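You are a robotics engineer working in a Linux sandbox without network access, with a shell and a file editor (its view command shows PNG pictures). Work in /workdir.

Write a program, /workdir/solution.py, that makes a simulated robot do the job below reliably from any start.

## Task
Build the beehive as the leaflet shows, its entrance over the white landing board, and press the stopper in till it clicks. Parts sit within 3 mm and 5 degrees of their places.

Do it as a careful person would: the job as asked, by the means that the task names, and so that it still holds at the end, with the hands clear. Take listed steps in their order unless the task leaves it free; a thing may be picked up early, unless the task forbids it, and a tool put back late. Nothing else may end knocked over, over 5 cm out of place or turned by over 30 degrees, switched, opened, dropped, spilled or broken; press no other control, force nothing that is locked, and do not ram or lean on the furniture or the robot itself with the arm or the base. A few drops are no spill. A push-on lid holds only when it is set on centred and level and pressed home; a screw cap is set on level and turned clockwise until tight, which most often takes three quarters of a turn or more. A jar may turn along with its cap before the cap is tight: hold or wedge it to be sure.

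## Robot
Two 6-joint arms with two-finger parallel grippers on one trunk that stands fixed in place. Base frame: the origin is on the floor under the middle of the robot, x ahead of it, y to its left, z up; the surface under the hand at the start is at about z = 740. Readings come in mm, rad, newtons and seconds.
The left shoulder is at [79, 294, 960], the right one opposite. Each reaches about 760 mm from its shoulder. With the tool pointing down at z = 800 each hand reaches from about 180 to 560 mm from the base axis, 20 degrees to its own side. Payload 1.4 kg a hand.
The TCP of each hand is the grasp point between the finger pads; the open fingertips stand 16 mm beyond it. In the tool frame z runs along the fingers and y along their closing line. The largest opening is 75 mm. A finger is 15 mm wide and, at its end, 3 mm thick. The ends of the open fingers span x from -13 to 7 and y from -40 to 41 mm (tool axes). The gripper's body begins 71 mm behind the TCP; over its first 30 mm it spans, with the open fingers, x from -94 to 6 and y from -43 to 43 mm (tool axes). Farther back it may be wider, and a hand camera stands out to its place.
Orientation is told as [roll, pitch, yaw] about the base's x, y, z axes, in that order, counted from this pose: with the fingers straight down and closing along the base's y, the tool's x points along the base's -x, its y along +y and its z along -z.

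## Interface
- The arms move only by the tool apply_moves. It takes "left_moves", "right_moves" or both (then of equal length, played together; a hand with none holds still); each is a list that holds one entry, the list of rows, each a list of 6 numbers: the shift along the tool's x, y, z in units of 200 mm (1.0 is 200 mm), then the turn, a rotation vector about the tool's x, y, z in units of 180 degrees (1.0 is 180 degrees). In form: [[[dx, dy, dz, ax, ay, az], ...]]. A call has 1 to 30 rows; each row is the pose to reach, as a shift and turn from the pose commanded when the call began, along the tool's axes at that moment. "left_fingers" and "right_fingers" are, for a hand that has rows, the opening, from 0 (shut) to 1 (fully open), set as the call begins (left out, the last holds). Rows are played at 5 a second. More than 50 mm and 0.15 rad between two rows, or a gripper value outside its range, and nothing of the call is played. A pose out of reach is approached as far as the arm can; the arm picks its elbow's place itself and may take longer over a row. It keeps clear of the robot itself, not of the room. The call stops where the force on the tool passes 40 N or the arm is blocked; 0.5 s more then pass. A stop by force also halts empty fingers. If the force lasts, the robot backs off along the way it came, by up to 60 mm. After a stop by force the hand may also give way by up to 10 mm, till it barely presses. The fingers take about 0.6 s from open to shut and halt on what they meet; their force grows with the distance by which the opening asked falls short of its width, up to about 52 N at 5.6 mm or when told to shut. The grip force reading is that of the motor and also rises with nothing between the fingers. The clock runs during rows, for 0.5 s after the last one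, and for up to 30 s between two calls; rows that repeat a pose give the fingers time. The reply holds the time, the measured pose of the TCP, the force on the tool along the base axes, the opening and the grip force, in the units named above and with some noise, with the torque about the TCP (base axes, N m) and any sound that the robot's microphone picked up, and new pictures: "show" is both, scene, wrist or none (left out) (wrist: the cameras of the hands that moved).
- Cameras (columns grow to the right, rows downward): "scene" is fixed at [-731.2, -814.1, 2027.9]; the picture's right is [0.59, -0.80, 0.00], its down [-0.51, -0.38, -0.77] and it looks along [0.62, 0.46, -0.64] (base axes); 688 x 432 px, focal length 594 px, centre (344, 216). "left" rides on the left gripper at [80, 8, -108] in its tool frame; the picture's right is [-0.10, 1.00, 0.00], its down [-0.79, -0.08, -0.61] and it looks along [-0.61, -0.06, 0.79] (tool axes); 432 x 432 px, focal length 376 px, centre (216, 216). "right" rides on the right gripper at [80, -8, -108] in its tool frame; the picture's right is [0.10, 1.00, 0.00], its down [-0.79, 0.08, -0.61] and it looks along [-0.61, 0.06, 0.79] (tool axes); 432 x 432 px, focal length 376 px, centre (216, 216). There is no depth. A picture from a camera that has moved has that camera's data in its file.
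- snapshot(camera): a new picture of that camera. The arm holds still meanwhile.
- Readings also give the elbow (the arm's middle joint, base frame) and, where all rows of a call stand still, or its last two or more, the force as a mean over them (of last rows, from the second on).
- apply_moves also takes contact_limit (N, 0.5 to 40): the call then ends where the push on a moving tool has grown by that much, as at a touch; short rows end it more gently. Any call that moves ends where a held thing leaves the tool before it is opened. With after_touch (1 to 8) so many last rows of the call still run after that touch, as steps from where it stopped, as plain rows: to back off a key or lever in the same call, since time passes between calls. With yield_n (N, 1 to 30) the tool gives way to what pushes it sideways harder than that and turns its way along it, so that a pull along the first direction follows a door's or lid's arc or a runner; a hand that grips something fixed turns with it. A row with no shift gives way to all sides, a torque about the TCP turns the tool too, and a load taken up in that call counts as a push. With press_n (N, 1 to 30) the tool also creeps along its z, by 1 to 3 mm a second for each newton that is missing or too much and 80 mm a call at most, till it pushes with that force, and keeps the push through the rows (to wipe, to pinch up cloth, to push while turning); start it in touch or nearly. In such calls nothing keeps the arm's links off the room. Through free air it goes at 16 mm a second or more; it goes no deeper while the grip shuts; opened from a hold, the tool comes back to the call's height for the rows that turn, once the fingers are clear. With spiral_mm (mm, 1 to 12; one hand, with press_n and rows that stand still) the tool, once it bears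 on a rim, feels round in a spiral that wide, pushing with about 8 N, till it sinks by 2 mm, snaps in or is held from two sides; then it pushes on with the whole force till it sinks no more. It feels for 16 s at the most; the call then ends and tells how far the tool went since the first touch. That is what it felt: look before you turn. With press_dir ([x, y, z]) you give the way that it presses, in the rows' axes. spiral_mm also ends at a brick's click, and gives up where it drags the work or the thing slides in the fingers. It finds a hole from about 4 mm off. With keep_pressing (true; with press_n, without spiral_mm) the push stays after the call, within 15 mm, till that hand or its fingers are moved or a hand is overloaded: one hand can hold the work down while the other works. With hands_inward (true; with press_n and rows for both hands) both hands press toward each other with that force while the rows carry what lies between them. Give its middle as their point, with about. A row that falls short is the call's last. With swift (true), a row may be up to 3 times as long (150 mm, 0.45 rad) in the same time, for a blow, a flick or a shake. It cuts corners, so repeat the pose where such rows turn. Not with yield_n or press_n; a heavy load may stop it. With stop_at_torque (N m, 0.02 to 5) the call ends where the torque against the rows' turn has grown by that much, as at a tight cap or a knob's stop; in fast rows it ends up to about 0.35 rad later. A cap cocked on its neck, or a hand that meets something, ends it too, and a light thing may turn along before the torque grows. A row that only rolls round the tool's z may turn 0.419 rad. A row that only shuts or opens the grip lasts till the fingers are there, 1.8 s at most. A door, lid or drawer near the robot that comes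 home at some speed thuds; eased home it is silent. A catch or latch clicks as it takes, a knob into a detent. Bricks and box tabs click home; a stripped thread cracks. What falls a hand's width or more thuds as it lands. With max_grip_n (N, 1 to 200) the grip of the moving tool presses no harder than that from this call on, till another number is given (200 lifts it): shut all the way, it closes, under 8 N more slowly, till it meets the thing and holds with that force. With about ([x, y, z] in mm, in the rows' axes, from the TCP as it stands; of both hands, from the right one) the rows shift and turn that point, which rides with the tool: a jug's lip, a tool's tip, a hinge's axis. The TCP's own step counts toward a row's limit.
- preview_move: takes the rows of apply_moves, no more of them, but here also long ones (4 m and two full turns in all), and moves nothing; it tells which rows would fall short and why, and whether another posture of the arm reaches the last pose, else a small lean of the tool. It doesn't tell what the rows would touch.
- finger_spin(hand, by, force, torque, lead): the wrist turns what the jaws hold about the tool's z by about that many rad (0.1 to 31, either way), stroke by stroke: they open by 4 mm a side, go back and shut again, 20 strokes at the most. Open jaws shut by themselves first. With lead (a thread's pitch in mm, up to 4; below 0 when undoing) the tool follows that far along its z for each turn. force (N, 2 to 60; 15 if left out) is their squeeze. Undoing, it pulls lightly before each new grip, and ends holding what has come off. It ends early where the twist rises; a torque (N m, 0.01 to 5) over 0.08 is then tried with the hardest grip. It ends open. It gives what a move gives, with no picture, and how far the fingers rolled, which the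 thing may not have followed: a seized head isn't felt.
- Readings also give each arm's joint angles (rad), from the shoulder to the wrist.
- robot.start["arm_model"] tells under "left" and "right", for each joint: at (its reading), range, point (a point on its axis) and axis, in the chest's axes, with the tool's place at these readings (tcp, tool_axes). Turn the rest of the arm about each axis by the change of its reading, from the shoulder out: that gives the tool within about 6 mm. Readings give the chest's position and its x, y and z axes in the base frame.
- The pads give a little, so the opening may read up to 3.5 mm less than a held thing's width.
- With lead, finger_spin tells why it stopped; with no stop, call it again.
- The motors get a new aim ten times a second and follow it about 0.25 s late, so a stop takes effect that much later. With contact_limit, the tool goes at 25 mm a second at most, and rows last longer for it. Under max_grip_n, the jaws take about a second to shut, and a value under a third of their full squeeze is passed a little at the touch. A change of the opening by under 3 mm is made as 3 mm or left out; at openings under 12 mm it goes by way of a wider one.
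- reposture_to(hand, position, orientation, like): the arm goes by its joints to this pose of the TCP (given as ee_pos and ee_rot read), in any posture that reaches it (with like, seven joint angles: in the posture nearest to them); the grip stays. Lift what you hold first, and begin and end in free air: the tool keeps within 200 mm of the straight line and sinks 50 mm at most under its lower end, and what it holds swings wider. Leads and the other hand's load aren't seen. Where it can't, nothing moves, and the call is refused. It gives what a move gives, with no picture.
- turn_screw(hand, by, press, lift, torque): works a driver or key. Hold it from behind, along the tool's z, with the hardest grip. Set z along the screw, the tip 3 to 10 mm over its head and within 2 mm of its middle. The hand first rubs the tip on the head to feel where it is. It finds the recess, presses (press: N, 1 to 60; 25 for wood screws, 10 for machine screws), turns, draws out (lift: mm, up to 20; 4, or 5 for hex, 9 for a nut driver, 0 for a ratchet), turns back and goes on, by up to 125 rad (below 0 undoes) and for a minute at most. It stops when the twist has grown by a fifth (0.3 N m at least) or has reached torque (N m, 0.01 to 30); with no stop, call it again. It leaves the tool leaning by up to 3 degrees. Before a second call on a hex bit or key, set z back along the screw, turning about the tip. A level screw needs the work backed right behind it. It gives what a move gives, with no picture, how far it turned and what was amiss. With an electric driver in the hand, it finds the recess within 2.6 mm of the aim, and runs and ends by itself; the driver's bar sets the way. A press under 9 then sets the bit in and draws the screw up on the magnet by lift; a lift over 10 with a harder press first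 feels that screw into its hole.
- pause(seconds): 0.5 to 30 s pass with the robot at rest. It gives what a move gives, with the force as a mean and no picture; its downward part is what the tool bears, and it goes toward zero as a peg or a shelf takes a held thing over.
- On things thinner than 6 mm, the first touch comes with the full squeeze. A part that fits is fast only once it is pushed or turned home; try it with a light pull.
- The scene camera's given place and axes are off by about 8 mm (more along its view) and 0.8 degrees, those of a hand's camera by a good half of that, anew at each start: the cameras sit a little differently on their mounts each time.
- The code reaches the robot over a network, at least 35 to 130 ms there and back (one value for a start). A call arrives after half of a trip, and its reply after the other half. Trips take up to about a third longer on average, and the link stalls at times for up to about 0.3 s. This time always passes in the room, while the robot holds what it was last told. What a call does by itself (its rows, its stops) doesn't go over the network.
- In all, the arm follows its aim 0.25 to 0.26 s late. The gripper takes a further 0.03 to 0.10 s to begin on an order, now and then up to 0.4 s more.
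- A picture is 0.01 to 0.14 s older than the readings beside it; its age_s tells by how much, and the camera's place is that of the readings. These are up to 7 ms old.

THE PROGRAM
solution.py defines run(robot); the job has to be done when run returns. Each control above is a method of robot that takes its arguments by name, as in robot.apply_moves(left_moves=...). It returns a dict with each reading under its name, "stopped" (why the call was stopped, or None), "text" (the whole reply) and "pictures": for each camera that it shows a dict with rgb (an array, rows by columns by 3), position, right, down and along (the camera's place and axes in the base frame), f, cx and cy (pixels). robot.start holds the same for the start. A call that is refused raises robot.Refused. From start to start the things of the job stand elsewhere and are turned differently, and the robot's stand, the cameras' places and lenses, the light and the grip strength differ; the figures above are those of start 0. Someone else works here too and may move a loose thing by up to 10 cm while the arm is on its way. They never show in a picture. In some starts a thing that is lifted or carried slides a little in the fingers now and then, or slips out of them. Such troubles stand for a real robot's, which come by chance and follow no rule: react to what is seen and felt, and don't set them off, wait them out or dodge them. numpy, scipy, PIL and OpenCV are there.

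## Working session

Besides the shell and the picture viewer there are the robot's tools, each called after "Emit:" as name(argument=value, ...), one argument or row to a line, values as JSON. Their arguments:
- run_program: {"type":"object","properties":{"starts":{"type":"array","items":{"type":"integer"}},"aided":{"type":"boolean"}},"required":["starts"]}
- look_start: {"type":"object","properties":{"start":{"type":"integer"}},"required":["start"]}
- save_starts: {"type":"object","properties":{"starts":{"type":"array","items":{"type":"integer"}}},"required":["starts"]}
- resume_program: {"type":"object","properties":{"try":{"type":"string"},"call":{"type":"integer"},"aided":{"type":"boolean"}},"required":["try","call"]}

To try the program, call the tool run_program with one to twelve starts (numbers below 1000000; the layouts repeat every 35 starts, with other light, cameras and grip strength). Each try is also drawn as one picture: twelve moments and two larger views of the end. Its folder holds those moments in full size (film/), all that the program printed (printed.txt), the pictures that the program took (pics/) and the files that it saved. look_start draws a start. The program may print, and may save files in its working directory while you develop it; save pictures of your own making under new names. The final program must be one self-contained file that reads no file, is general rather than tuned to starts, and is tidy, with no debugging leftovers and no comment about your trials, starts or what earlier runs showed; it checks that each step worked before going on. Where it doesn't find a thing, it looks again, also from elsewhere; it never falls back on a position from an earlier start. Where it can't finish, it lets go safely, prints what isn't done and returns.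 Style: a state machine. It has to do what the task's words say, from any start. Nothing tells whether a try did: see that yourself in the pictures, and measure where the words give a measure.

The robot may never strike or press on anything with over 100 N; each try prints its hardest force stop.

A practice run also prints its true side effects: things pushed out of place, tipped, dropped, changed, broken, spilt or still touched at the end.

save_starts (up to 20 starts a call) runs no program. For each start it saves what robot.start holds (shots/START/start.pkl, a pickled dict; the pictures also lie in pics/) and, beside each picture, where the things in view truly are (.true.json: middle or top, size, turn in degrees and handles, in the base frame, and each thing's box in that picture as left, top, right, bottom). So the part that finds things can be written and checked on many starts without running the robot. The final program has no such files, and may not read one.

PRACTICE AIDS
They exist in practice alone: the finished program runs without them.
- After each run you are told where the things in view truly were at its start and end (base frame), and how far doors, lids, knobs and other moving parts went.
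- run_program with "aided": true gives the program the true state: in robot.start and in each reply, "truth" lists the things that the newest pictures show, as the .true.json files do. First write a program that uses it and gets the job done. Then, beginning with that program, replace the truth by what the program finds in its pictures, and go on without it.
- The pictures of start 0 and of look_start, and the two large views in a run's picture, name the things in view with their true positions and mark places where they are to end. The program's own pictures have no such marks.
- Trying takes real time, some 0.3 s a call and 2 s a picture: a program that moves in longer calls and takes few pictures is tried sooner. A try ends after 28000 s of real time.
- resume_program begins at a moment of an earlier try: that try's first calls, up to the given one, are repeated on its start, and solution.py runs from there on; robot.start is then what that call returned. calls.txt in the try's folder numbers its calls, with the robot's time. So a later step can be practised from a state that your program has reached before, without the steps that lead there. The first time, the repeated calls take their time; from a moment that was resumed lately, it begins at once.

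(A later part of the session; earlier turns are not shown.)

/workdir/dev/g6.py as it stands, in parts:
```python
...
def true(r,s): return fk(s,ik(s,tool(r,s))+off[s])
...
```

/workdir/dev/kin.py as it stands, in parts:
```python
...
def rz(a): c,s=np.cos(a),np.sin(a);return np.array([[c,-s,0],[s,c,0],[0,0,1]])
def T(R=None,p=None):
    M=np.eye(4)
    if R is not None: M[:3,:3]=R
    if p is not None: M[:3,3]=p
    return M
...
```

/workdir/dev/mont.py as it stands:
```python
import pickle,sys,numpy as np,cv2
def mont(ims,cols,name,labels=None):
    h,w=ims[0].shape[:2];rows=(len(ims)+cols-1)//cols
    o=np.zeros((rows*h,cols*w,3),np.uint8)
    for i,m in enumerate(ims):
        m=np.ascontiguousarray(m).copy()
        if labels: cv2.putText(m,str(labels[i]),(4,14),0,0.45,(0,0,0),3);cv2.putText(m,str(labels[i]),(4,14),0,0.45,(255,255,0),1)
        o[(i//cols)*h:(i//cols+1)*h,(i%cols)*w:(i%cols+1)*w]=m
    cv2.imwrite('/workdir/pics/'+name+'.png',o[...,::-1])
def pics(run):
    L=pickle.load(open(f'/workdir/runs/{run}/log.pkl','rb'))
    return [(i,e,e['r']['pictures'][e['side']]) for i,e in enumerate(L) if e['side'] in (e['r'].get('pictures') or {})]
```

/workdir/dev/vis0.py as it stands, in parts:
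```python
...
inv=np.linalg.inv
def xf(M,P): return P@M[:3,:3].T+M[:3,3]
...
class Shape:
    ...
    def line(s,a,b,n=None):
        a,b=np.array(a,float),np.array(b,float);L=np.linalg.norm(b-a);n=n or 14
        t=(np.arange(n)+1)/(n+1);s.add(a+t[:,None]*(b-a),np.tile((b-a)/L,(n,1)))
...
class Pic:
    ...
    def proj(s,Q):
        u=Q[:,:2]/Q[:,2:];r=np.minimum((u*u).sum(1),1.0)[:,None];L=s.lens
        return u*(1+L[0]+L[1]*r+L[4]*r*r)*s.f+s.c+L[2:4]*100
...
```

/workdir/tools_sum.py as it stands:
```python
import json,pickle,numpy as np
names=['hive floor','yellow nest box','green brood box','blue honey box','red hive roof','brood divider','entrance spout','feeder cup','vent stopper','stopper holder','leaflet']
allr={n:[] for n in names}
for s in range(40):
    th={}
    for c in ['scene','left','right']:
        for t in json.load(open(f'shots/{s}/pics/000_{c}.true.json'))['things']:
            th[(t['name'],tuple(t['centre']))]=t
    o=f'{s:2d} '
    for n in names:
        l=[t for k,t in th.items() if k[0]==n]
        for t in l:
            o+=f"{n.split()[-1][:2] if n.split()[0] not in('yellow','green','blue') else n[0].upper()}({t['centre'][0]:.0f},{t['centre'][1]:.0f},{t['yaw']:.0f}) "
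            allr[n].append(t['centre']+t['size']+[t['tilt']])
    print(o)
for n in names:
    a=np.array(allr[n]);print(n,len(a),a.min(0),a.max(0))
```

View /workdir/start0/pics/000_scene.png

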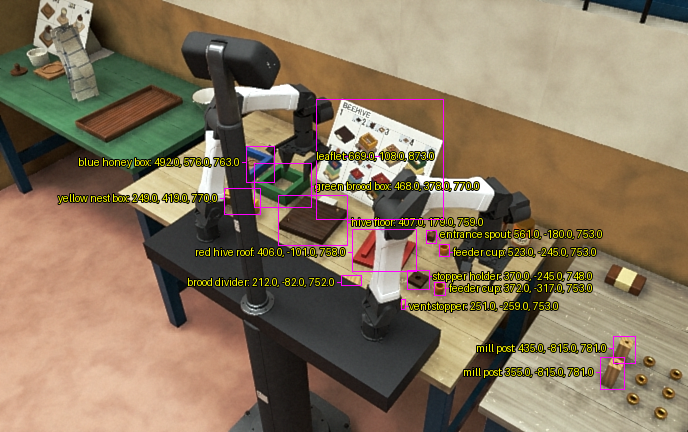

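```bash
cd /workdir; python3 tools_sum.py | cut -c1-260; ls pics; ls runs/005_start9 runs/005_start9/film; cat shots/0/pics/000_scene.true.json | head -c 2500
```

```text
 0 fl(407,179,98) Y(249,419,-168) G(468,378,-88) B(492,576,4) ro(406,-101,-79) di(212,-82,-152) sp(561,-180,-84) cu(523,-245,116) cu(372,-317,19) st(251,-259,88) ho(370,-245,-90) le(669,108,-93) 
 1 fl(389,172,-84) Y(267,363,-95) G(490,367,-91) B(440,575,109) ro(510,-53,-71) di(293,-76,-60) sp(579,93,-21) cu(648,-299,-37) cu(548,-211,103) st(344,-237,-146) ho(420,-245,-90) 
 2 fl(339,110,-17) Y(300,320,-93) G(524,357,99) B(586,593,29) ro(559,-8,-77) di(716,-188,3) sp(360,-183,-169) cu(358,-314,-19) cu(490,-180,9) st(337,-85,0) ho(470,-295,-90) 
 3 fl(419,69,-84) Y(357,261,-91) G(539,259,-96) B(525,465,-162) ro(527,-124,-86) di(334,-103,72) sp(653,-243,-109) cu(236,-128,-144) cu(486,-246,131) st(321,-353,-107) ho(420,-345,-90) 
 4 fl(336,106,-89) Y(250,312,8) G(454,319,153) B(343,541,93) ro(452,-76,-91) di(253,-133,-160) sp(304,-436,103) cu(453,-316,115) cu(559,-358,-151) st(410,-217,-38) ho(370,-295,-90) le(683,148,-96) 
 5 fl(440,120,-90) Y(380,293,93) G(556,335,-102) B(464,514,172) ro(557,-71,-86) di(304,-160,-1) sp(414,-209,-20) cu(387,-31,73) cu(446,-129,-1) st(412,-339,-39) ho(470,-295,-90) 
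 6 fl(422,96,-90) Y(310,301,-77) G(542,332,176) B(405,589,7) ro(543,-100,-92) di(312,-102,37) sp(296,-283,24) cu(359,-254,-71) cu(539,-227,141) st(411,-406,122) ho(470,-295,-90) 
 7 fl(359,60,-80) Y(231,260,-86) G(442,288,-104) B(443,513,7) ro(474,-135,-92) di(225,-306,164) sp(307,-179,-6) cu(326,-99,82) cu(521,-402,-29) st(321,-401,93) ho(370,-345,-90) le(682,139,-85) 
 8 fl(308,175,-179) Y(353,376,-91) G(541,325,-90) B(414,554,94) ro(504,-35,-92) di(303,-74,-64) sp(542,-262,-173) cu(440,-341,-47) cu(479,-183,20) st(647,-58,89) ho(420,-245,-90) 
 9 fl(432,128,-87) Y(362,342,94) G(579,333,-98) B(462,544,-72) ro(548,-114,-93) di(331,-32,92) sp(256,-285,157) cu(560,-292,-3) cu(490,-392,97) st(410,-138,166) ho(470,-295,-90) 
10 fl(430,39,-86) Y(393,263,85) G(559,273,-90) B(437,462,97) ro(541,-188,-88) di(377,-189,-108) sp(535,-432,149) cu(620,-321,-174) cu(370,-328,-11) st(545,-362,155) ho(470,-345,-90) 
11 fl(367,124,-84) Y(232,322,94) G(452,347,-84) B(265,581,-134) ro(452,-126,-101) di(222,-80,87) sp(223,-250,23) cu(557,-281,65) cu(300,-403,104) st(635,-284,174) ho(370,-295,-90) le(684,162,-90) 
12 fl(510,154,170) Y(285,301,106) G(470,391,-92) B(507,579,-24) ro(483,-65,-2) di(261,105,59) sp(348,2,-113) cu(622,-185,-68) cu(328,-136,153) st(244,-92,-21) ho(420,-245,-90) le(724,132,-89) 
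13 fl(395,70,2) Y(335,292,-88) G(523,275,-1) B(505,491,134) ro(488,-160,-102) di(317,-260,-177) sp(507,-376,-29) cu(545,-314,-158) cu(514,-464,-145) st(600,-297,-40) ho(420,-345,-90) 
14 fl(477,116,8) Y(309,390,-160) G(507,316,-88) B(590,528,-116) ro(505,-85,-90) di(297,-125,-19) sp(269,21,-28) cu(596,-243,-14) cu(436,-447,-173) st(456,-205,164) ho(420,-295,-90) le(709,100,-91) 
15 fl(413,125,-88) Y(328,357,-55) G(515,320,-90) B(413,577,120) ro(505,-116,-94) di(295,-69,62) sp(367,-184,23) cu(476,-403,159) cu(644,-256,45) st(576,-310,169) ho(420,-295,-90) le(711,210,-86) 
16 fl(340,120,-90) Y(242,315,-73) G(487,345,15) B(390,578,-24) ro(491,-73,-94) di(243,-217,-23) sp(293,-2,-168) cu(203,-88,12) cu(487,-237,-138) st(662,-171,-3) ho(370,-295,-90) le(698,108,-88) 
17 fl(384,122,-98) Y(229,426,12) G(452,323,-97) B(464,548,-101) ro(456,-80,-87) di(212,-126,-128) sp(592,-230,136) cu(338,-415,54) cu(252,-336,-50) st(317,-167,-20) ho(370,-295,-90) le(677,92,-84) 
18 fl(436,138,-91) Y(255,324,-76) G(432,339,-85) B(433,548,72) ro(578,-230,176) di(219,42,-163) sp(332,-63,71) cu(319,-356,88) cu(285,-198,146) st(482,-99,-143) ho(370,-295,-90) le(683,114,-87) 
19 fl(371,63,98) Y(289,287,-102) G(465,270,-90) B(327,523,83) ro(443,-163,-93) di(263,-254,4) sp(318,-98,74) cu(617,-280,68) cu(220,-136,53) ho(370,-345,-90) le(670,81,-95) 
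20 fl(345,114,-176) Y(365,327,-95) G(545,257,-109) B(477,545,-69) ro(607,-38,-94) di(330,-189,175) sp(394,-70,-11) cu(648,-274,87) cu(460,-394,92) st(606,-197,-122) ho(470,-295,-90) 
21 fl(462,112,-91) Y(337,314,157) G(540,292,-92) B(514,580,20) ro(545,-123,-86) di(346,-140,-9) sp(468,-371,172) cu(249,71,20) cu(788,-148,-38) st(417,-234,12) ho(470,-295,-90) 
22 fl(391,164,-91) Y(332,365,89) G(501,364,-91) B(526,608,69) ro(508,-75,-91) di(344,-125,-1) sp(528,66,152) cu(386,-320,-123) cu(604,-326,-60) st(636,-253,-91) ho(420,-245,-90) le(719,143,-94) 
23 fl(340,67,-94) Y(352,290,-85) G(525,279,-94) B(528,498,165) ro(511,-136,-91) di(359,-134,-10) sp(503,-334,-176) cu(318,-228,-139) cu(259,-171,-159) st(605,-389,104) ho(420,-345,-90) le(726,56,-94) 
24 fl(501,82,-180) Y(440,270,-90) G(616,277,89) B(447,456,-113) ro(623,-138,-81) di(465,-216,174) sp(302,-170,69) cu(495,-106,-172) cu(656,62,-73) st(367,-319,-32) ho(520,-345,-90) 
25 fl(377,63,-90) Y(297,280,-77) G(474,336,-93) B(468,558,39) ro(495,-189,-93) di(314,-266,73) sp(684,-237,152) cu(546,-15,-121) cu(578,-326,20) st(484,-368,-158) ho(420,-345,-90) le(718,97,-88) 
26 fl(385,60,169) Y(350,310,128) G(555,304,-87) B(598,548,-58) ro(623,-457,160) di(495,-178,143) sp(693,-192,60) cu(566,-328,-91) cu(318,-239,-42) st(362,-420,62) ho(470,-345,-90) 
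27 fl(429,120,-108) Y(405,321,-180) G(594,328,-95) B(337,557,94) ro(549,-107,92) di(324,-285,-177) sp(474,-429,109) cu(330,-26,125) cu(538,-258,-80) st(607,-375,88) ho(470,-295,-90) 
28 fl(276,97,-180) Y(339,334,73) G(519,321,-87) B(371,542,12) ro(510,-83,-90) di(294,-103,112) sp(233,-233,-69) cu(630,-304,174) st(456,66,178) ho(420,-295,-90) le(725,96,-95) 
29 fl(455,105,-85) Y(294,323,178) G(463,347,-100) B(403,564,132) ro(500,-132,-89) di(332,-62,8) sp(651,-240,13) cu(538,-373,-169) st(519,-262,-115) ho(420,-295,-90) le(730,22,-93) 
30 fl(442,160,-99) Y(331,413,92) G(528,363,-89) B(365,622,22) ro(505,-35,-90) di(270,-45,-76) sp(376,-370,-2) cu(451,-171,123) cu(369,-35,-97) st(309,-257,118) ho(420,-245,-90) 
31 fl(453,71,-96) Y(360,308,-98) G(569,297,-89) B(499,523,119) ro(533,-137,-101) di(353,-242,-27) sp(379,-388,100) cu(487,-445,-129) cu(541,-304,25) st(580,-403,28) ho(470,-345,-90) 
32 fl(352,67,176) Y(328,286,-108) G(519,279,-95) B(330,492,-13) ro(510,-153,-90) di(323,-350,-96) sp(254,-137,-94) cu(618,-315,57) cu(354,-232,-29) st(356,-98,-179) ho(420,-345,-90) 
33 fl(367,71,-93) Y(244,272,-102) G(463,265,-85) B(408,500,13) ro(450,-147,-12) di(242,-95,173) sp(333,-487,-145) cu(472,-285,67) cu(194,-185,-87) st(282,-266,-51) ho(370,-345,-90) 
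34 fl(391,181,93) Y(327,456,-69) G(557,391,27) B(402,652,101) ro(584,-34,-96) di(333,-183,-118) sp(479,-158,-36) cu(405,-57,-87) cu(461,-314,67) st(562,-315,-74) ho(470,-245,-90) 
35 fl(407,179,98) Y(249,419,-168) G(468,378,-88) B(492,576,4) ro(406,-101,-79) di(212,-82,-152) sp(561,-180,-84) cu(523,-245,116) cu(372,-317,19) st(251,-259,88) ho(370,-245,-90) 
36 fl(389,172,-84) Y(267,363,-95) G(490,367,-91) B(440,575,109) ro(510,-53,-71) di(293,-76,-60) sp(579,93,-21) cu(648,-299,-37) cu(548,-211,103) st(344,-237,-146) ho(420,-245,-90) le(734,161,-91) 
37 fl(339,110,-17) Y(300,320,-93) G(524,357,99) B(586,593,29) ro(559,-8,-77) di(716,-188,3) sp(360,-183,-169) cu(358,-314,-19) cu(490,-180,9) st(337,-85,0) ho(470,-295,-90) 
38 fl(419,69,-84) Y(357,261,-91) G(539,259,-96) B(525,465,-162) ro(527,-124,-86) di(334,-103,72) sp(653,-243,-109) cu(236,-128,-144) cu(486,-246,131) st(321,-353,-107) ho(420,-345,-90) 
39 fl(336,106,-89) Y(250,312,8) G(454,319,153) B(343,541,93) ro(452,-76,-91) di(253,-133,-160) sp(304,-436,103) cu(453,-316,115) cu(559,-358,-151) st(410,-217,-38) ho(370,-295,-90) 
hive floor 40 [276.  39. 759. 168. 198.  38.   0.] [510. 181. 759. 168. 198.  38.   0.]
yellow nest box 40 [229. 260. 770. 140. 140.  60.   0.] [440. 456. 770. 140. 140.  60.   0.]
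green brood box 40 [432. 257. 770. 140. 140.  60.   0.] [616. 391. 770. 140. 140.  60.   0.]
blue honey box 40 [265. 456. 763. 140. 140.  46.   0.] [598. 652. 763. 140. 140.  46.   0.]
red hive roof 40 [ 406. -457.  758.  152.  152.   36.    0.] [623.  -8. 758. 152. 152.  36.   0.]
brood divider 40 [ 212. -350.  752.   98.   98.   24.    0.] [716. 105. 752.  98.  98.  24.   0.]
entrance spout 40 [ 223. -487.  753.   26.   39.   26.    0.] [693.  93. 753.  26.  39.  26.   0.]
feeder cup 78 [ 194. -464.  753.   28.   28.   27.    0.] [788.  71. 753.  28.  28.  27.   0.]
vent stopper 39 [ 244. -420.  753.   26.   26.   26.    0.] [662.  66. 753.  26.  26.  26.   0.]
stopper holder 40 [ 370. -345.  748.   48.   48.   16.    0.] [ 520. -245.  748.   48.   48.   16.    0.]
leaflet 17 [669.  22. 873. 420. 193. 265.   0.] [734. 210. 873. 420. 193. 265.   0.]
m.png
m2.png
scenes_0.png
scenes_16.png
scenes_24.png
scenes_32.png
scenes_8.png
runs/005_start9:
calls.txt
film
film.png
log.pkl
pics
printed.txt
solution.py

runs/005_start9/film:
00_0s.png
01_18s.png
02_31s.png
03_53s.png
04_74s.png
05_99s.png
06_112s.png
07_138s.png
08_169s.png
09_206s.png
10_232s.png
11_261s.png
{"time_s": 0.0, "things": [{"name": "hive floor", "centre": [407.0, 179.0, 759.0], "size": [168.0, 198.0, 38.0], "yaw": 98.0, "tilt": 0, "foot_top_z": [740.0, 778.0], "box": [278, 195, 347, 245]}, {"name": "yellow nest box", "centre": [249.0, 419.0, 770.0], "size": [140.0, 140.0, 60.0], "yaw": -168.0, "tilt": 0, "foot_top_z": [740.0, 800.0], "box": [224, 188, 260, 214]}, {"name": "entrance spout", "centre": [561.0, -180.0, 753.0], "size": [26.0, 39.0, 26.0], "yaw": -84.0, "tilt": 0, "foot_top_z": [740.0, 766.0], "box": [426, 230, 436, 243]}, {"name": "brood divider", "centre": [212.0, -82.0, 752.0], "size": [98.0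, 98.0, 24.0], "yaw": -152.0, "tilt": 0, "foot_top_z": [740.0, 764.0], "box": [341, 275, 361, 285]}, {"name": "green brood box", "centre": [468.0, 378.0, 770.0], "size": [140.0, 140.0, 60.0], "yaw": -88.0, "tilt": 0, "foot_top_z": [740.0, 800.0], "box": [254, 163, 311, 207]}, {"name": "blue honey box", "centre": [492.0, 576.0, 763.0], "size": [140.0, 140.0, 46.0], "yaw": 4.0, "tilt": 0, "foot_top_z": [740.0, 786.0], "box": [246, 146, 274, 182]}, {"name": "feeder cup", "centre": [523.0, -245.0, 753.0], "size": [28.0, 28.0, 27.0], "yaw": 116.0, "tilt": 0, "foot_top_z": [740.0, 767.0], "box": [439, 244, 449, 256]}, {"name": "feeder cup", "centre": [372.0, -317.0, 753.0], "size": [28.0, 28.0, 27.0], "yaw": 19.0, "tilt": 0, "foot_top_z": [740.0, 767.0], "box": [434, 282, 445, 295]}, {"name": "red hive roof", "centre": [406.0, -101.0, 758.0], "size": [152.0, 152.0, 36.0], "yaw": -79.0, "tilt": 0, "foot_top_z": [740.0, 776.0], "box": [352, 229, 416, 271]}, {"name": "vent stopper", "centre": [251.0, -259.0, 753.0], "size": [26.0, 26.0, 26.0], "yaw": 88.0, "tilt": 0, "foot_top_z": [740.0, 766.0], "box": [401, 299, 405, 309]}, {"name": "stopper holder", "centre": [370.0, -245.0, 748.0], "size": [48.0, 48.0, 16.0], "yaw": -90.0, "tilt": 0, "foot_top_z": [740.0, 756.0], "box": [407, 270, 429, 289]}, {"name": "leaflet", "centre": [669.0, 108.0, 873.0], "size": [420.0, 193.0, 265.0], "yaw": -93.0, "tilt": 0, "foot_top_z": [740.0, 1005.0], "box": [316, 99, 443, 219]}, {"name": "mill post", "centre": [355.0, -815.0, 781.0], "size": [30.0, 30.0, 82.0], "yaw": -90.0, "tilt": 0, "foot_top_z": [740.0, 822.0], "box": [600, 357, 624, 389]}, {"name": "mill post", "centre": [435.0, -815.0, 781.0], "size": [30.0, 30.0, 82.0], "yaw": -90.0, "tilt": 0, "foot_top_z": [740.0, 822.0], "box": [613, 336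, 635, 363]}]}
```

```bash
cd /workdir; python3 -c "
import sys;sys.path.insert(0,'dev')
from mont import *
P=pics('005_start9')
print([(i,e['tag']) for i,e,p in P])
sel=P[:24]
mont([cv2.resize(p['rgb'],(324,324),interpolation=cv2.INTER_AREA) for i,e,p in sel],6,'m',[str(i)+e['tag'] for i,e,p in sel])
sel=P[24:48]
mont([cv2.resize(p['rgb'],(324,324),interpolation=cv2.INTER_AREA) for i,e,p in sel],6,'m2',[str(i)+e['tag'] for i,e,p in sel])
"; python3 -c "
import pickle
d=pickle.load(open('/workdir/shots/0/start.pkl','rb'));print(d.keys());print(d['text'][:3000]);print(d['arm_model'])"
```

```text
[(1, 'blue honey box'), (2, 'blue honey box'), (4, 'blue honey box'), (6, 'blue honey box'), (8, 'blue honey box'), (10, 'blue honey box'), (12, 'blue honey box'), (14, 'green brood box'), (16, 'green brood box'), (18, 'green brood box'), (20, 'yellow nest box'), (21, 'yellow nest box'), (22, 'yellow nest box'), (24, 'yellow nest box'), (25, 'yellow nest box'), (27, 'yellow nest box'), (28, 'yellow nest box'), (29, 'yellow nest box'), (32, 'hive floor'), (33, 'hive floor'), (34, 'hive floor'), (36, 'hive floor'), (37, 'hive floor'), (39, 'hive floor'), (40, 'hive floor'), (42, 'hive floor'), (46, 'entrance spout'), (47, 'entrance spout'), (48, 'entrance spout'), (49, 'entrance spout'), (50, 'entrance spout'), (53, 'feeder cup'), (54, 'feeder cup'), (55, 'feeder cup'), (56, 'feeder cup'), (58, 'stopper holder'), (60, 'vent stopper'), (61, 'vent stopper'), (62, 'vent stopper'), (64, 'red hive roof'), (66, 'red hive roof'), (68, 'red hive roof'), (70, 'brood divider'), (71, 'brood divider'), (72, 'brood divider'), (73, 'brood divider'), (75, 'brood divider'), (76, 'brood divider'), (78, 'brood divider'), (79, 'brood divider'), (80, 'brood divider'), (81, 'brood divider')]
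dict_keys(['stopped', 'text', 'clock', 'left_ee_pos', 'left_ee_rot', 'left_ft_force', 'left_ft_torque', 'left_grip_width', 'left_finger_force', 'left_joint angles', 'left_elbow', 'right_ee_pos', 'right_ee_rot', 'right_ft_force', 'right_ft_torque', 'right_grip_width', 'right_finger_force', 'right_joint angles', 'right_elbow', 'chest position', 'chest axes', 'pictures', 'arm_model'])
clock: 0.0
left_ee_pos: [344.7, 195.0, 966.1]
left_ee_rot: [-0.005, -0.011, 0.0]
left_ft_force: [0.7, -0.6, 0.0]
left_ft_torque: [-0.01, 0.01, -0.02]
left_grip_width: 75.1
left_finger_force: 0.1
left_joint angles: [0.309, 0.269, 0.0, 1.571, 1.29, 1.569, 0.307]
left_elbow: [146.1, 272.7, 1213.9]
right_ee_pos: [274.1, -449.1, 963.4]
right_ee_rot: [-0.012, 0.012, -0.005]
right_ft_force: [0.4, -0.1, 0.2]
right_ft_torque: [-0.01, 0.0, 0.02]
right_grip_width: 75.1
right_finger_force: 0.0
right_joint angles: [-0.515, 0.106, 0.0, 1.782, 1.258, 1.587, -0.51]
right_elbow: [102.2, -324.1, 1223.1]
chest position: [0.1, -0.1, 960.1]
chest axes: [[1.0, 0.0, 0.0], [0.0, 1.0, 0.0], [0.0, 0.0, 1.0]]
{'left': {'at': [0.3084, 0.26965, 0.0, 1.57132, 1.28962, 1.5687, 0.3077], 'range': [[-2.58309, 3.01942], [-1.53589, 2.05949], [0.0, 0.0], [0.03491, 3.05433], [-1.53589, 1.53589], [0.03491, 3.10669], [-2.05949, 2.05949]], 'point': [[60.0, 300.0, -40.9], [79.0, 293.9, 0.0], [79.0, 293.9, 0.0], [146.1, 272.6, 254.5], [386.3, 196.0, 246.9], [424.7, 183.8, 173.4], [387.4, 195.6, 137.6]], 'axis': [[0.0, 0.0, -1.0], [0.3035, 0.9528, 0.0], [0.0, 0.0, 0.0], [0.3035, 0.9528, 0.0], [0.3035, 0.9528, 0.0], [0.9528, -0.3035, 0.011], [-0.0099, 0.0053, 0.9999]], 'slides': [False, False, False, False, False, False, False], 'tcp': [344.7, 195.0, 6.2], 'tool_axes': [[-1.0, 0.0007, -0.0099], [0.0008, 1.0, -0.0053], [0.0099, -0.0053, -0.9999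]]}, 'right': {'at': [-0.51557, 0.10559, 0.0, 1.78233, 1.25821, 1.5872, -0.50964], 'range': [[-2.58309, 3.01942], [-1.53589, 2.05949], [0.0, 0.0], [0.03491, 3.05433], [-1.53589, 1.53589], [0.03491, 3.10669], [-2.05949, 2.05949]], 'point': [[60.0, -300.0, -40.9], [77.4, -309.8, 0.0], [77.4, -309.8, 0.0], [101.6, -323.6, 262.5], [320.4, -447.5, 243.1], [354.5, -466.9, 168.9], [319.7, -447.8, 133.8]], 'axis': [[0.0, 0.0, 1.0], [0.493, 0.87, 0.0], [0.0, 0.0, 0.0], [0.493, 0.87, 0.0], [0.493, 0.87, 0.0], [-0.87, 0.493, 0.0047], [-0.0121, -0.0119, -0.9999]], 'slides': [False, False, False, False, False, False, False], 'tcp': [274.1, -449.1, 3.4], 'tool_axes': [[-0.9999, 0.006, 0.0121], [0.0058, 0.9999, -0.012], [-0.0121, -0.0119, -0.9999]]}}
```

View /workdir/pics/m.png

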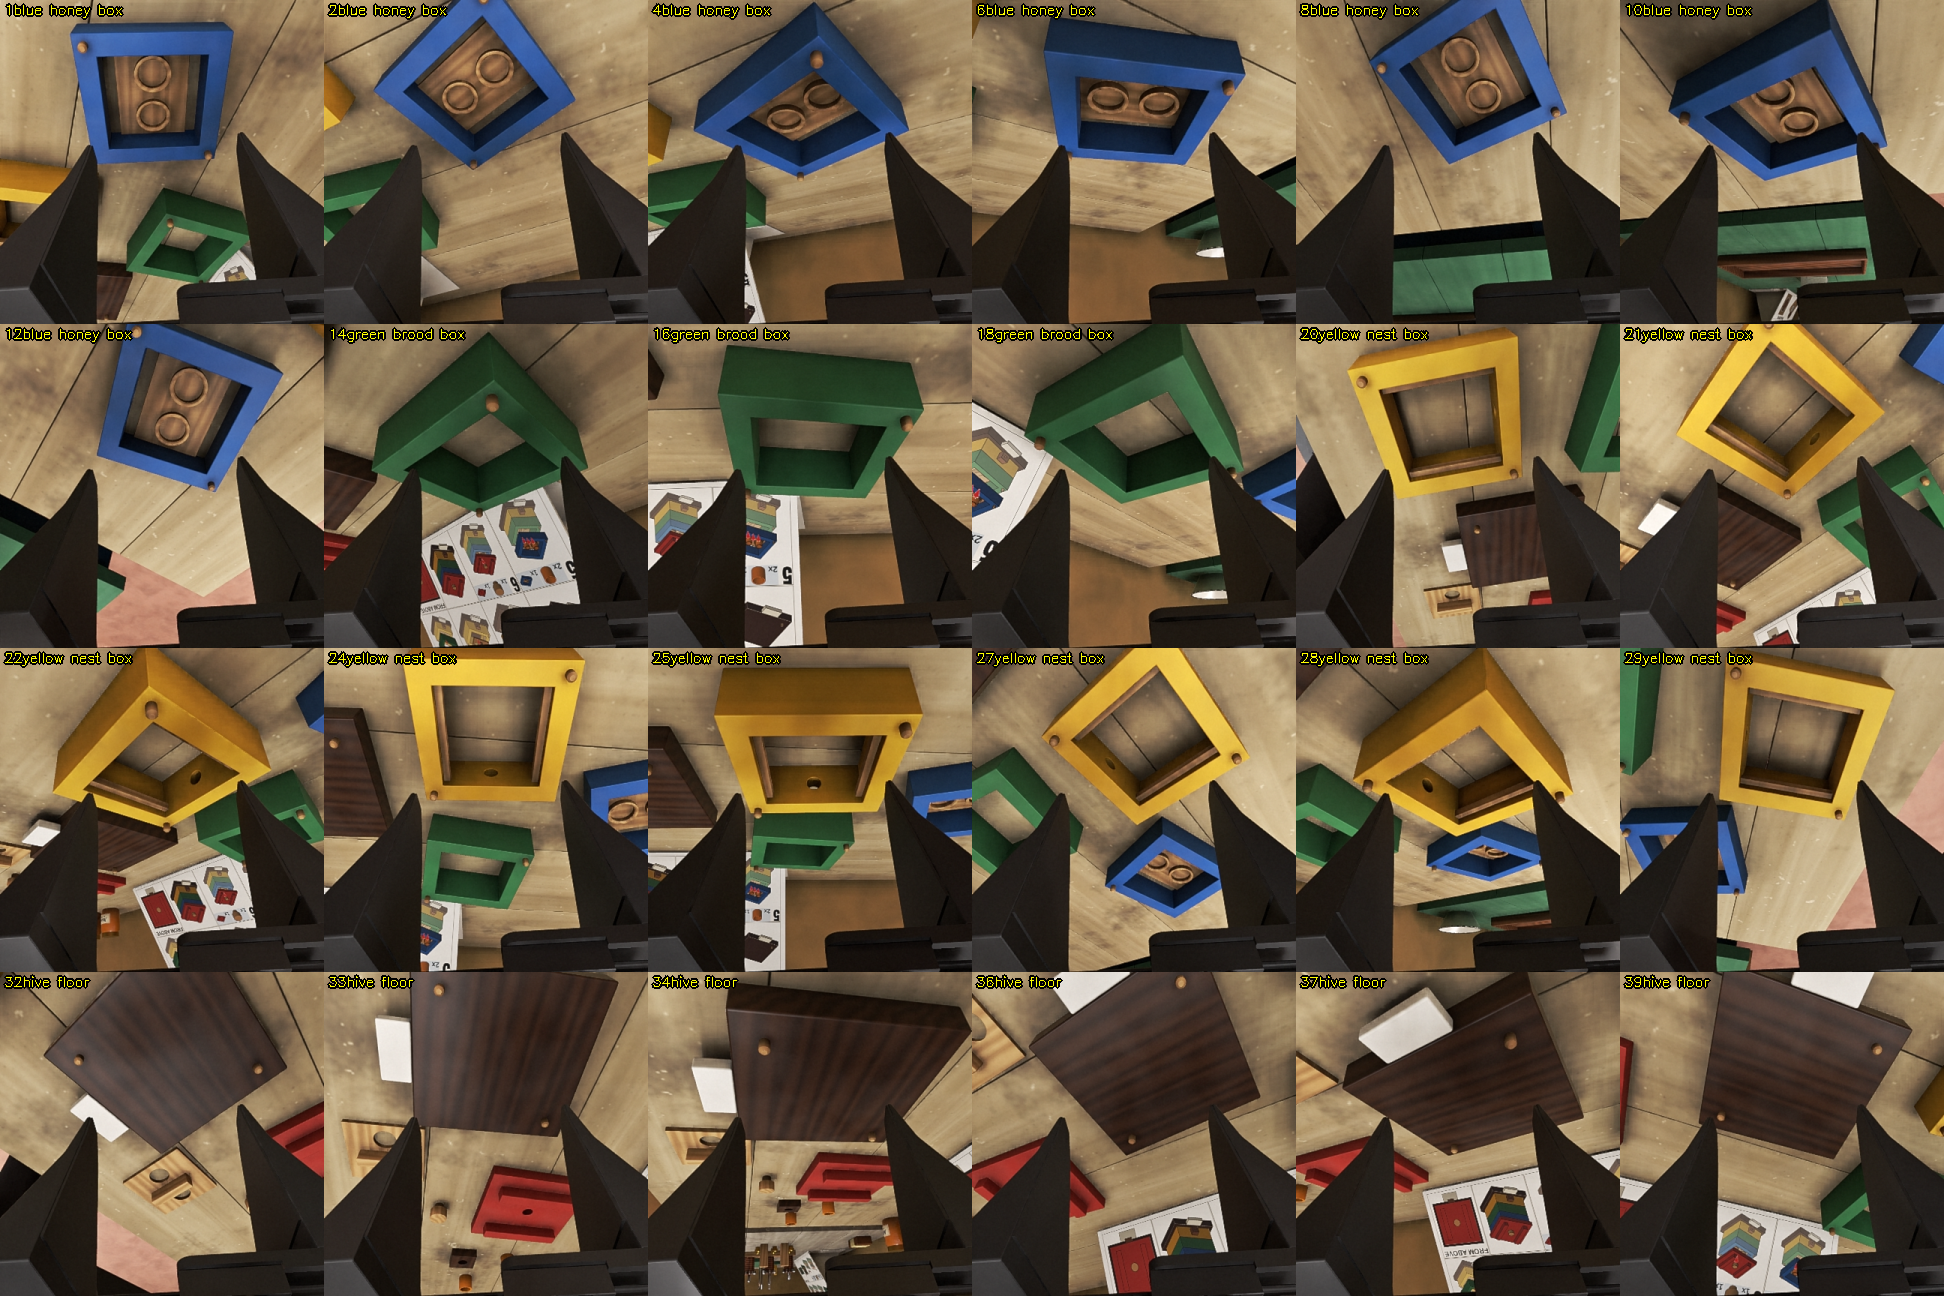

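View /workdir/pics/m2.png

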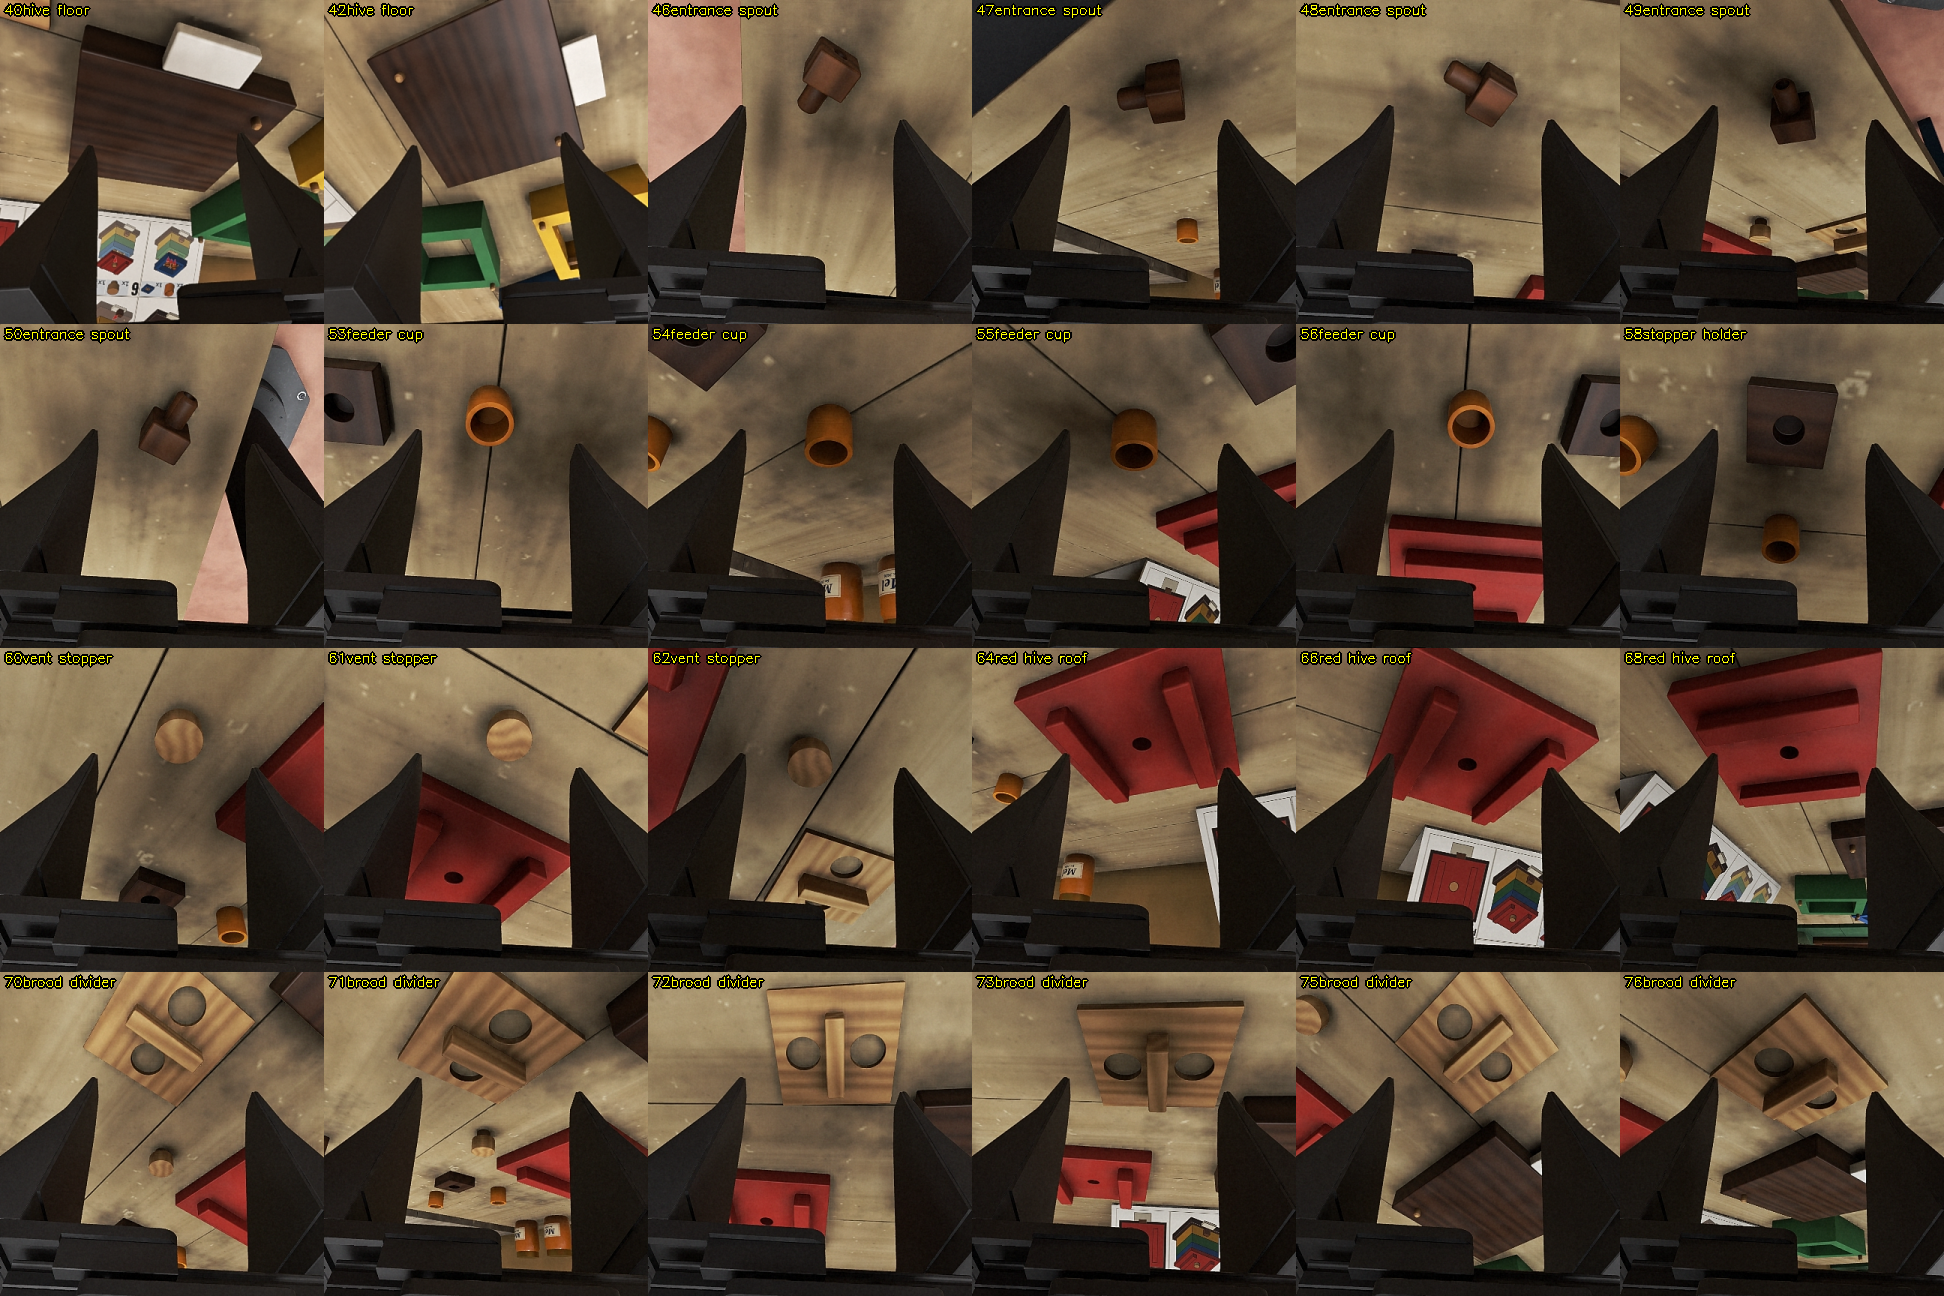

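```bash
cd /workdir; cat > dev/h1.py <<'E'
import sys;sys.path.insert(0,'/workdir/dev')
from vis0 import *;from mont import *
import json
ims=[]
def wire(im,pic,M,lo,hi,col):
    C=np.array([[x,y,z] for x in(lo[0],hi[0]) for y in(lo[1],hi[1]) for z in(lo[2],hi[2])],float)
    uv=pic.proj(xf(inv(pic.M)@M,C))
    for i in range(8):
        for b in(1,2,4):
            if not i&b: cv2.line(im,tuple((uv[i]*16).astype(int)),tuple((uv[i|b]*16).astype(int)),col,1,cv2.LINE_AA,4)
for s in(0,4,7,11,12,14):
    d=pickle.load(open(f'shots/{s}/start.pkl','rb'));pic=Pic(d['pictures']['scene']);im=pic.rgb.copy()
    wire(im,pic,np.eye(4),(-50,-445,840),(145,445,890),(0,255,255))
    wire(im,pic,np.eye(4),(150,-600,739),(900,750,740),(255,0,255))
    for t in json.load(open(f'shots/{s}/pics/000_scene.true.json'))['things']:
        if t['name']=='leaflet': wire(im,pic,T(rz(np.radians(t['yaw'])),t['centre']),-np.array(t['size'])/2,np.array(t['size'])/2,(255,0,0))
    ims.append(im)
mont(ims,3,'m')
P=pics('006_start9');print([(i,e['tag'],e['r'][e['side']+'_grip_width']) for i,e,p in P])
mont([p['rgb'] for i,e,p in P][:8],4,'m2')
E
python3 dev/h1.py
```

```text
[(29, 'grip', 75.2), (31, 'grip', 75.2), (33, 'grip', 75.2), (35, 'grip', 75.2), (37, 'fing', 0.0), (38, 'fing', 15.2), (39, 'fing', 26.0), (40, 'fing', 44.8)]
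```

View /workdir/pics/m.png

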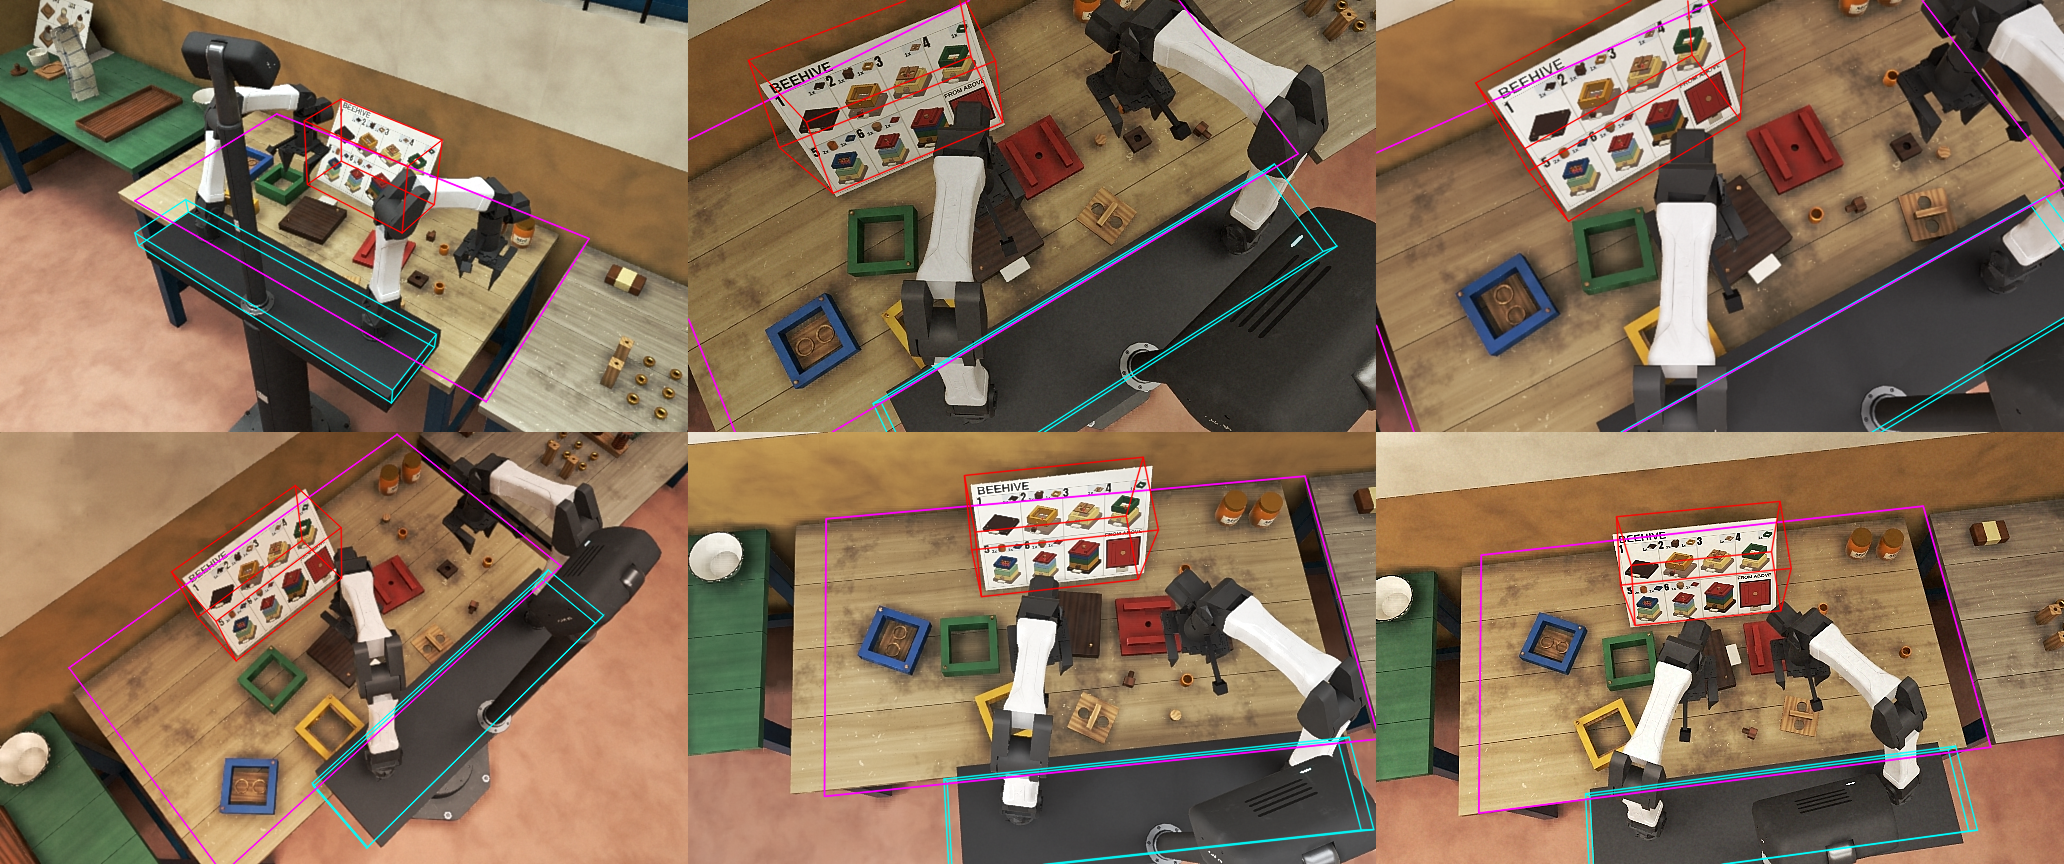

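View /workdir/pics/m2.png

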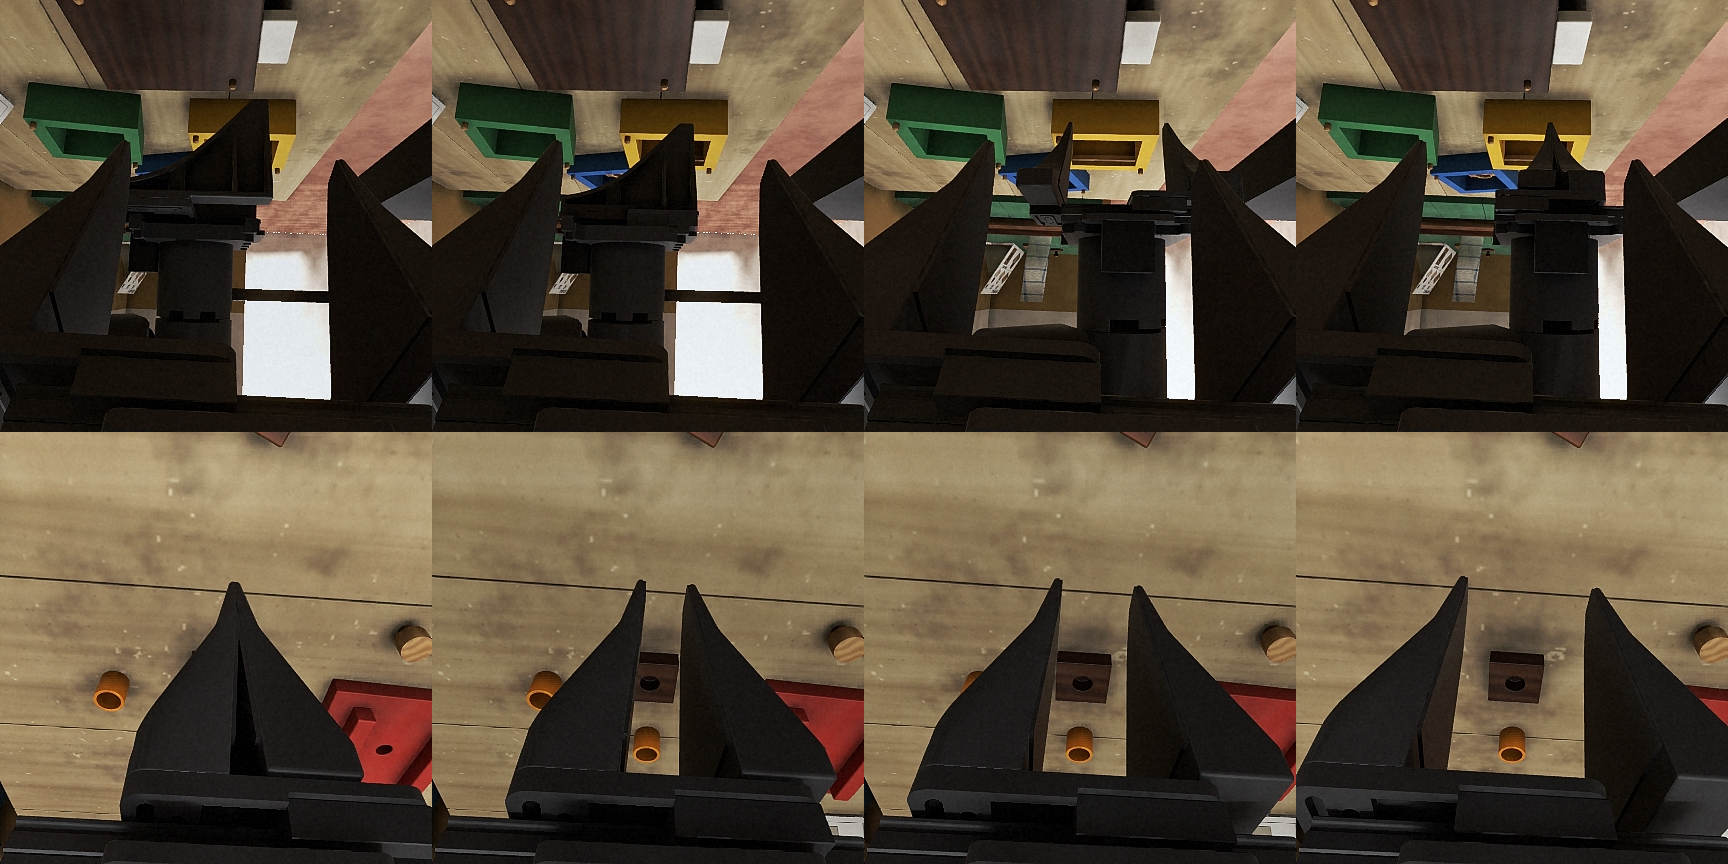

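```bash
cd /workdir; cat runs/007_start9/solution.py; grep -v '^$' runs/007_start9/printed.txt | cut -c1-170 | head -60; cat runs/008_start9/solution.py | head -40
```

```text
import sys; sys.path.insert(0,'/workdir/dev')
from base import *
def run(robot):
    a=Arm(robot,'left');s='left';out=[]
    for P,yaw in(([400,120,880],-0.6),([330,200,840],0.9)):
      a.go(P,ori([0,0,yaw]),joint=True,hold=1)
      G=T(a.R,a.p);q0=ik(s,G);up=ik(s,T(a.R,a.p+[0,0,20]))-q0;out.append(f'up {up*1000}')
      for mode in range(3):
        u=up.copy();u[[0,4,5]]=0.03;u[1:4]=np.sign(u[1:4])*np.maximum(np.abs(u[1:4]),[0.06,0.05,0.04]);c=q0.copy()
        for k in range(7):
            prof={0:[.5,1,1,.5,0],1:[.5,1,1,.8,.6,.4,.2,0],2:[1,-1,.8,-.8,.6,-.6,.5,-.5,.4,-.4,.3,-.3,.2,-.2,0]}[mode]
            uu=u if mode<2 else np.array([.02,.05,.035,.03,.025,.02])
            q=play(a,[c+uu*f for f in prof]);e=fk(s,q)[:3,3]-G[:3,3]
            out.append(f"m{mode} dq {((q-q0)*1000).round(1)} e {e.round(1)} cmd {((c-q0)*1000).round(1)}")
            if k>=1: c=c+(q0-q)*(1 if k==1 else 0.7)
        play(a,[q0])
    open('out.txt','w').write('\n'.join(out));print('\n'*2500)
2  left cmd [400. 120. 880.] [  0.    0.  -34.4] err [-3.2  4.2 -1.1] [0.51 1.25 0.06] F [-4.3, 2.4, -0.7] w 75.2 stop None t 5.2
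Traceback (most recent call last):
  File "solution.py", line 13, in run
    q=play(a,[c+uu*f for f in prof]);e=fk(s,q)[:3,3]-G[:3,3]
  File "/workdir/dev/base.py", line 64, in play
    s.last=s.r.apply_moves(**{s.side+'_moves':[rows]},**k);s.p=path[-1][:3,3];s.R=path[-1][:3,:3];return fuse(s.side,s.last)
           ~~~~~~~~~~~~~~~^^^^^^^^^^^^^^^^^^^^^^^^^^^^^^^^
Refused: row 2 steps farther than a row can; nothing moved
import sys; sys.path.insert(0,'/workdir/dev')
from base import *
def run(robot):
    a=Arm(robot,'left');s='left';out=[]
    for P,yaw in(([400,120,880],-0.6),([330,200,840],0.9)):
      a.go(P,ori([0,0,yaw]),joint=True,hold=1)
      G=T(a.R,a.p);q0=ik(s,G);up=ik(s,T(a.R,a.p+[0,0,20]))-q0;out.append(f'up {up*1000}')
      for mode in range(3):
        u=up.copy();u[[0,4,5]]=0.03;u[1:4]=np.sign(u[1:4])*np.maximum(np.abs(u[1:4]),[0.06,0.05,0.04]);c=q0.copy()
        for k in range(7):
            prof={0:[.5,1,1,.5,0],1:[.5,1,1,.8,.6,.4,.2,0],2:[.7,-.7,.6,-.6,.5,-.5,.4,-.4,.3,-.3,.2,-.2,0]}[mode]
            uu=u if mode<2 else np.array([.02,.05,-.035,.03,.025,.02])
            q=play(a,[c+uu*f for f in prof]);e=fk(s,q)[:3,3]-G[:3,3]
            out.append(f"m{mode} dq {((q-q0)*1000).round(1)} e {e.round(1)} cmd {((c-q0)*1000).round(1)}")
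            if k>=1: c=c+(q0-q)*(1 if k==1 else 0.7)
        play(a,[q0])
    open('out.txt','w').write('\n'.join(out));print('\n'*2500)
```

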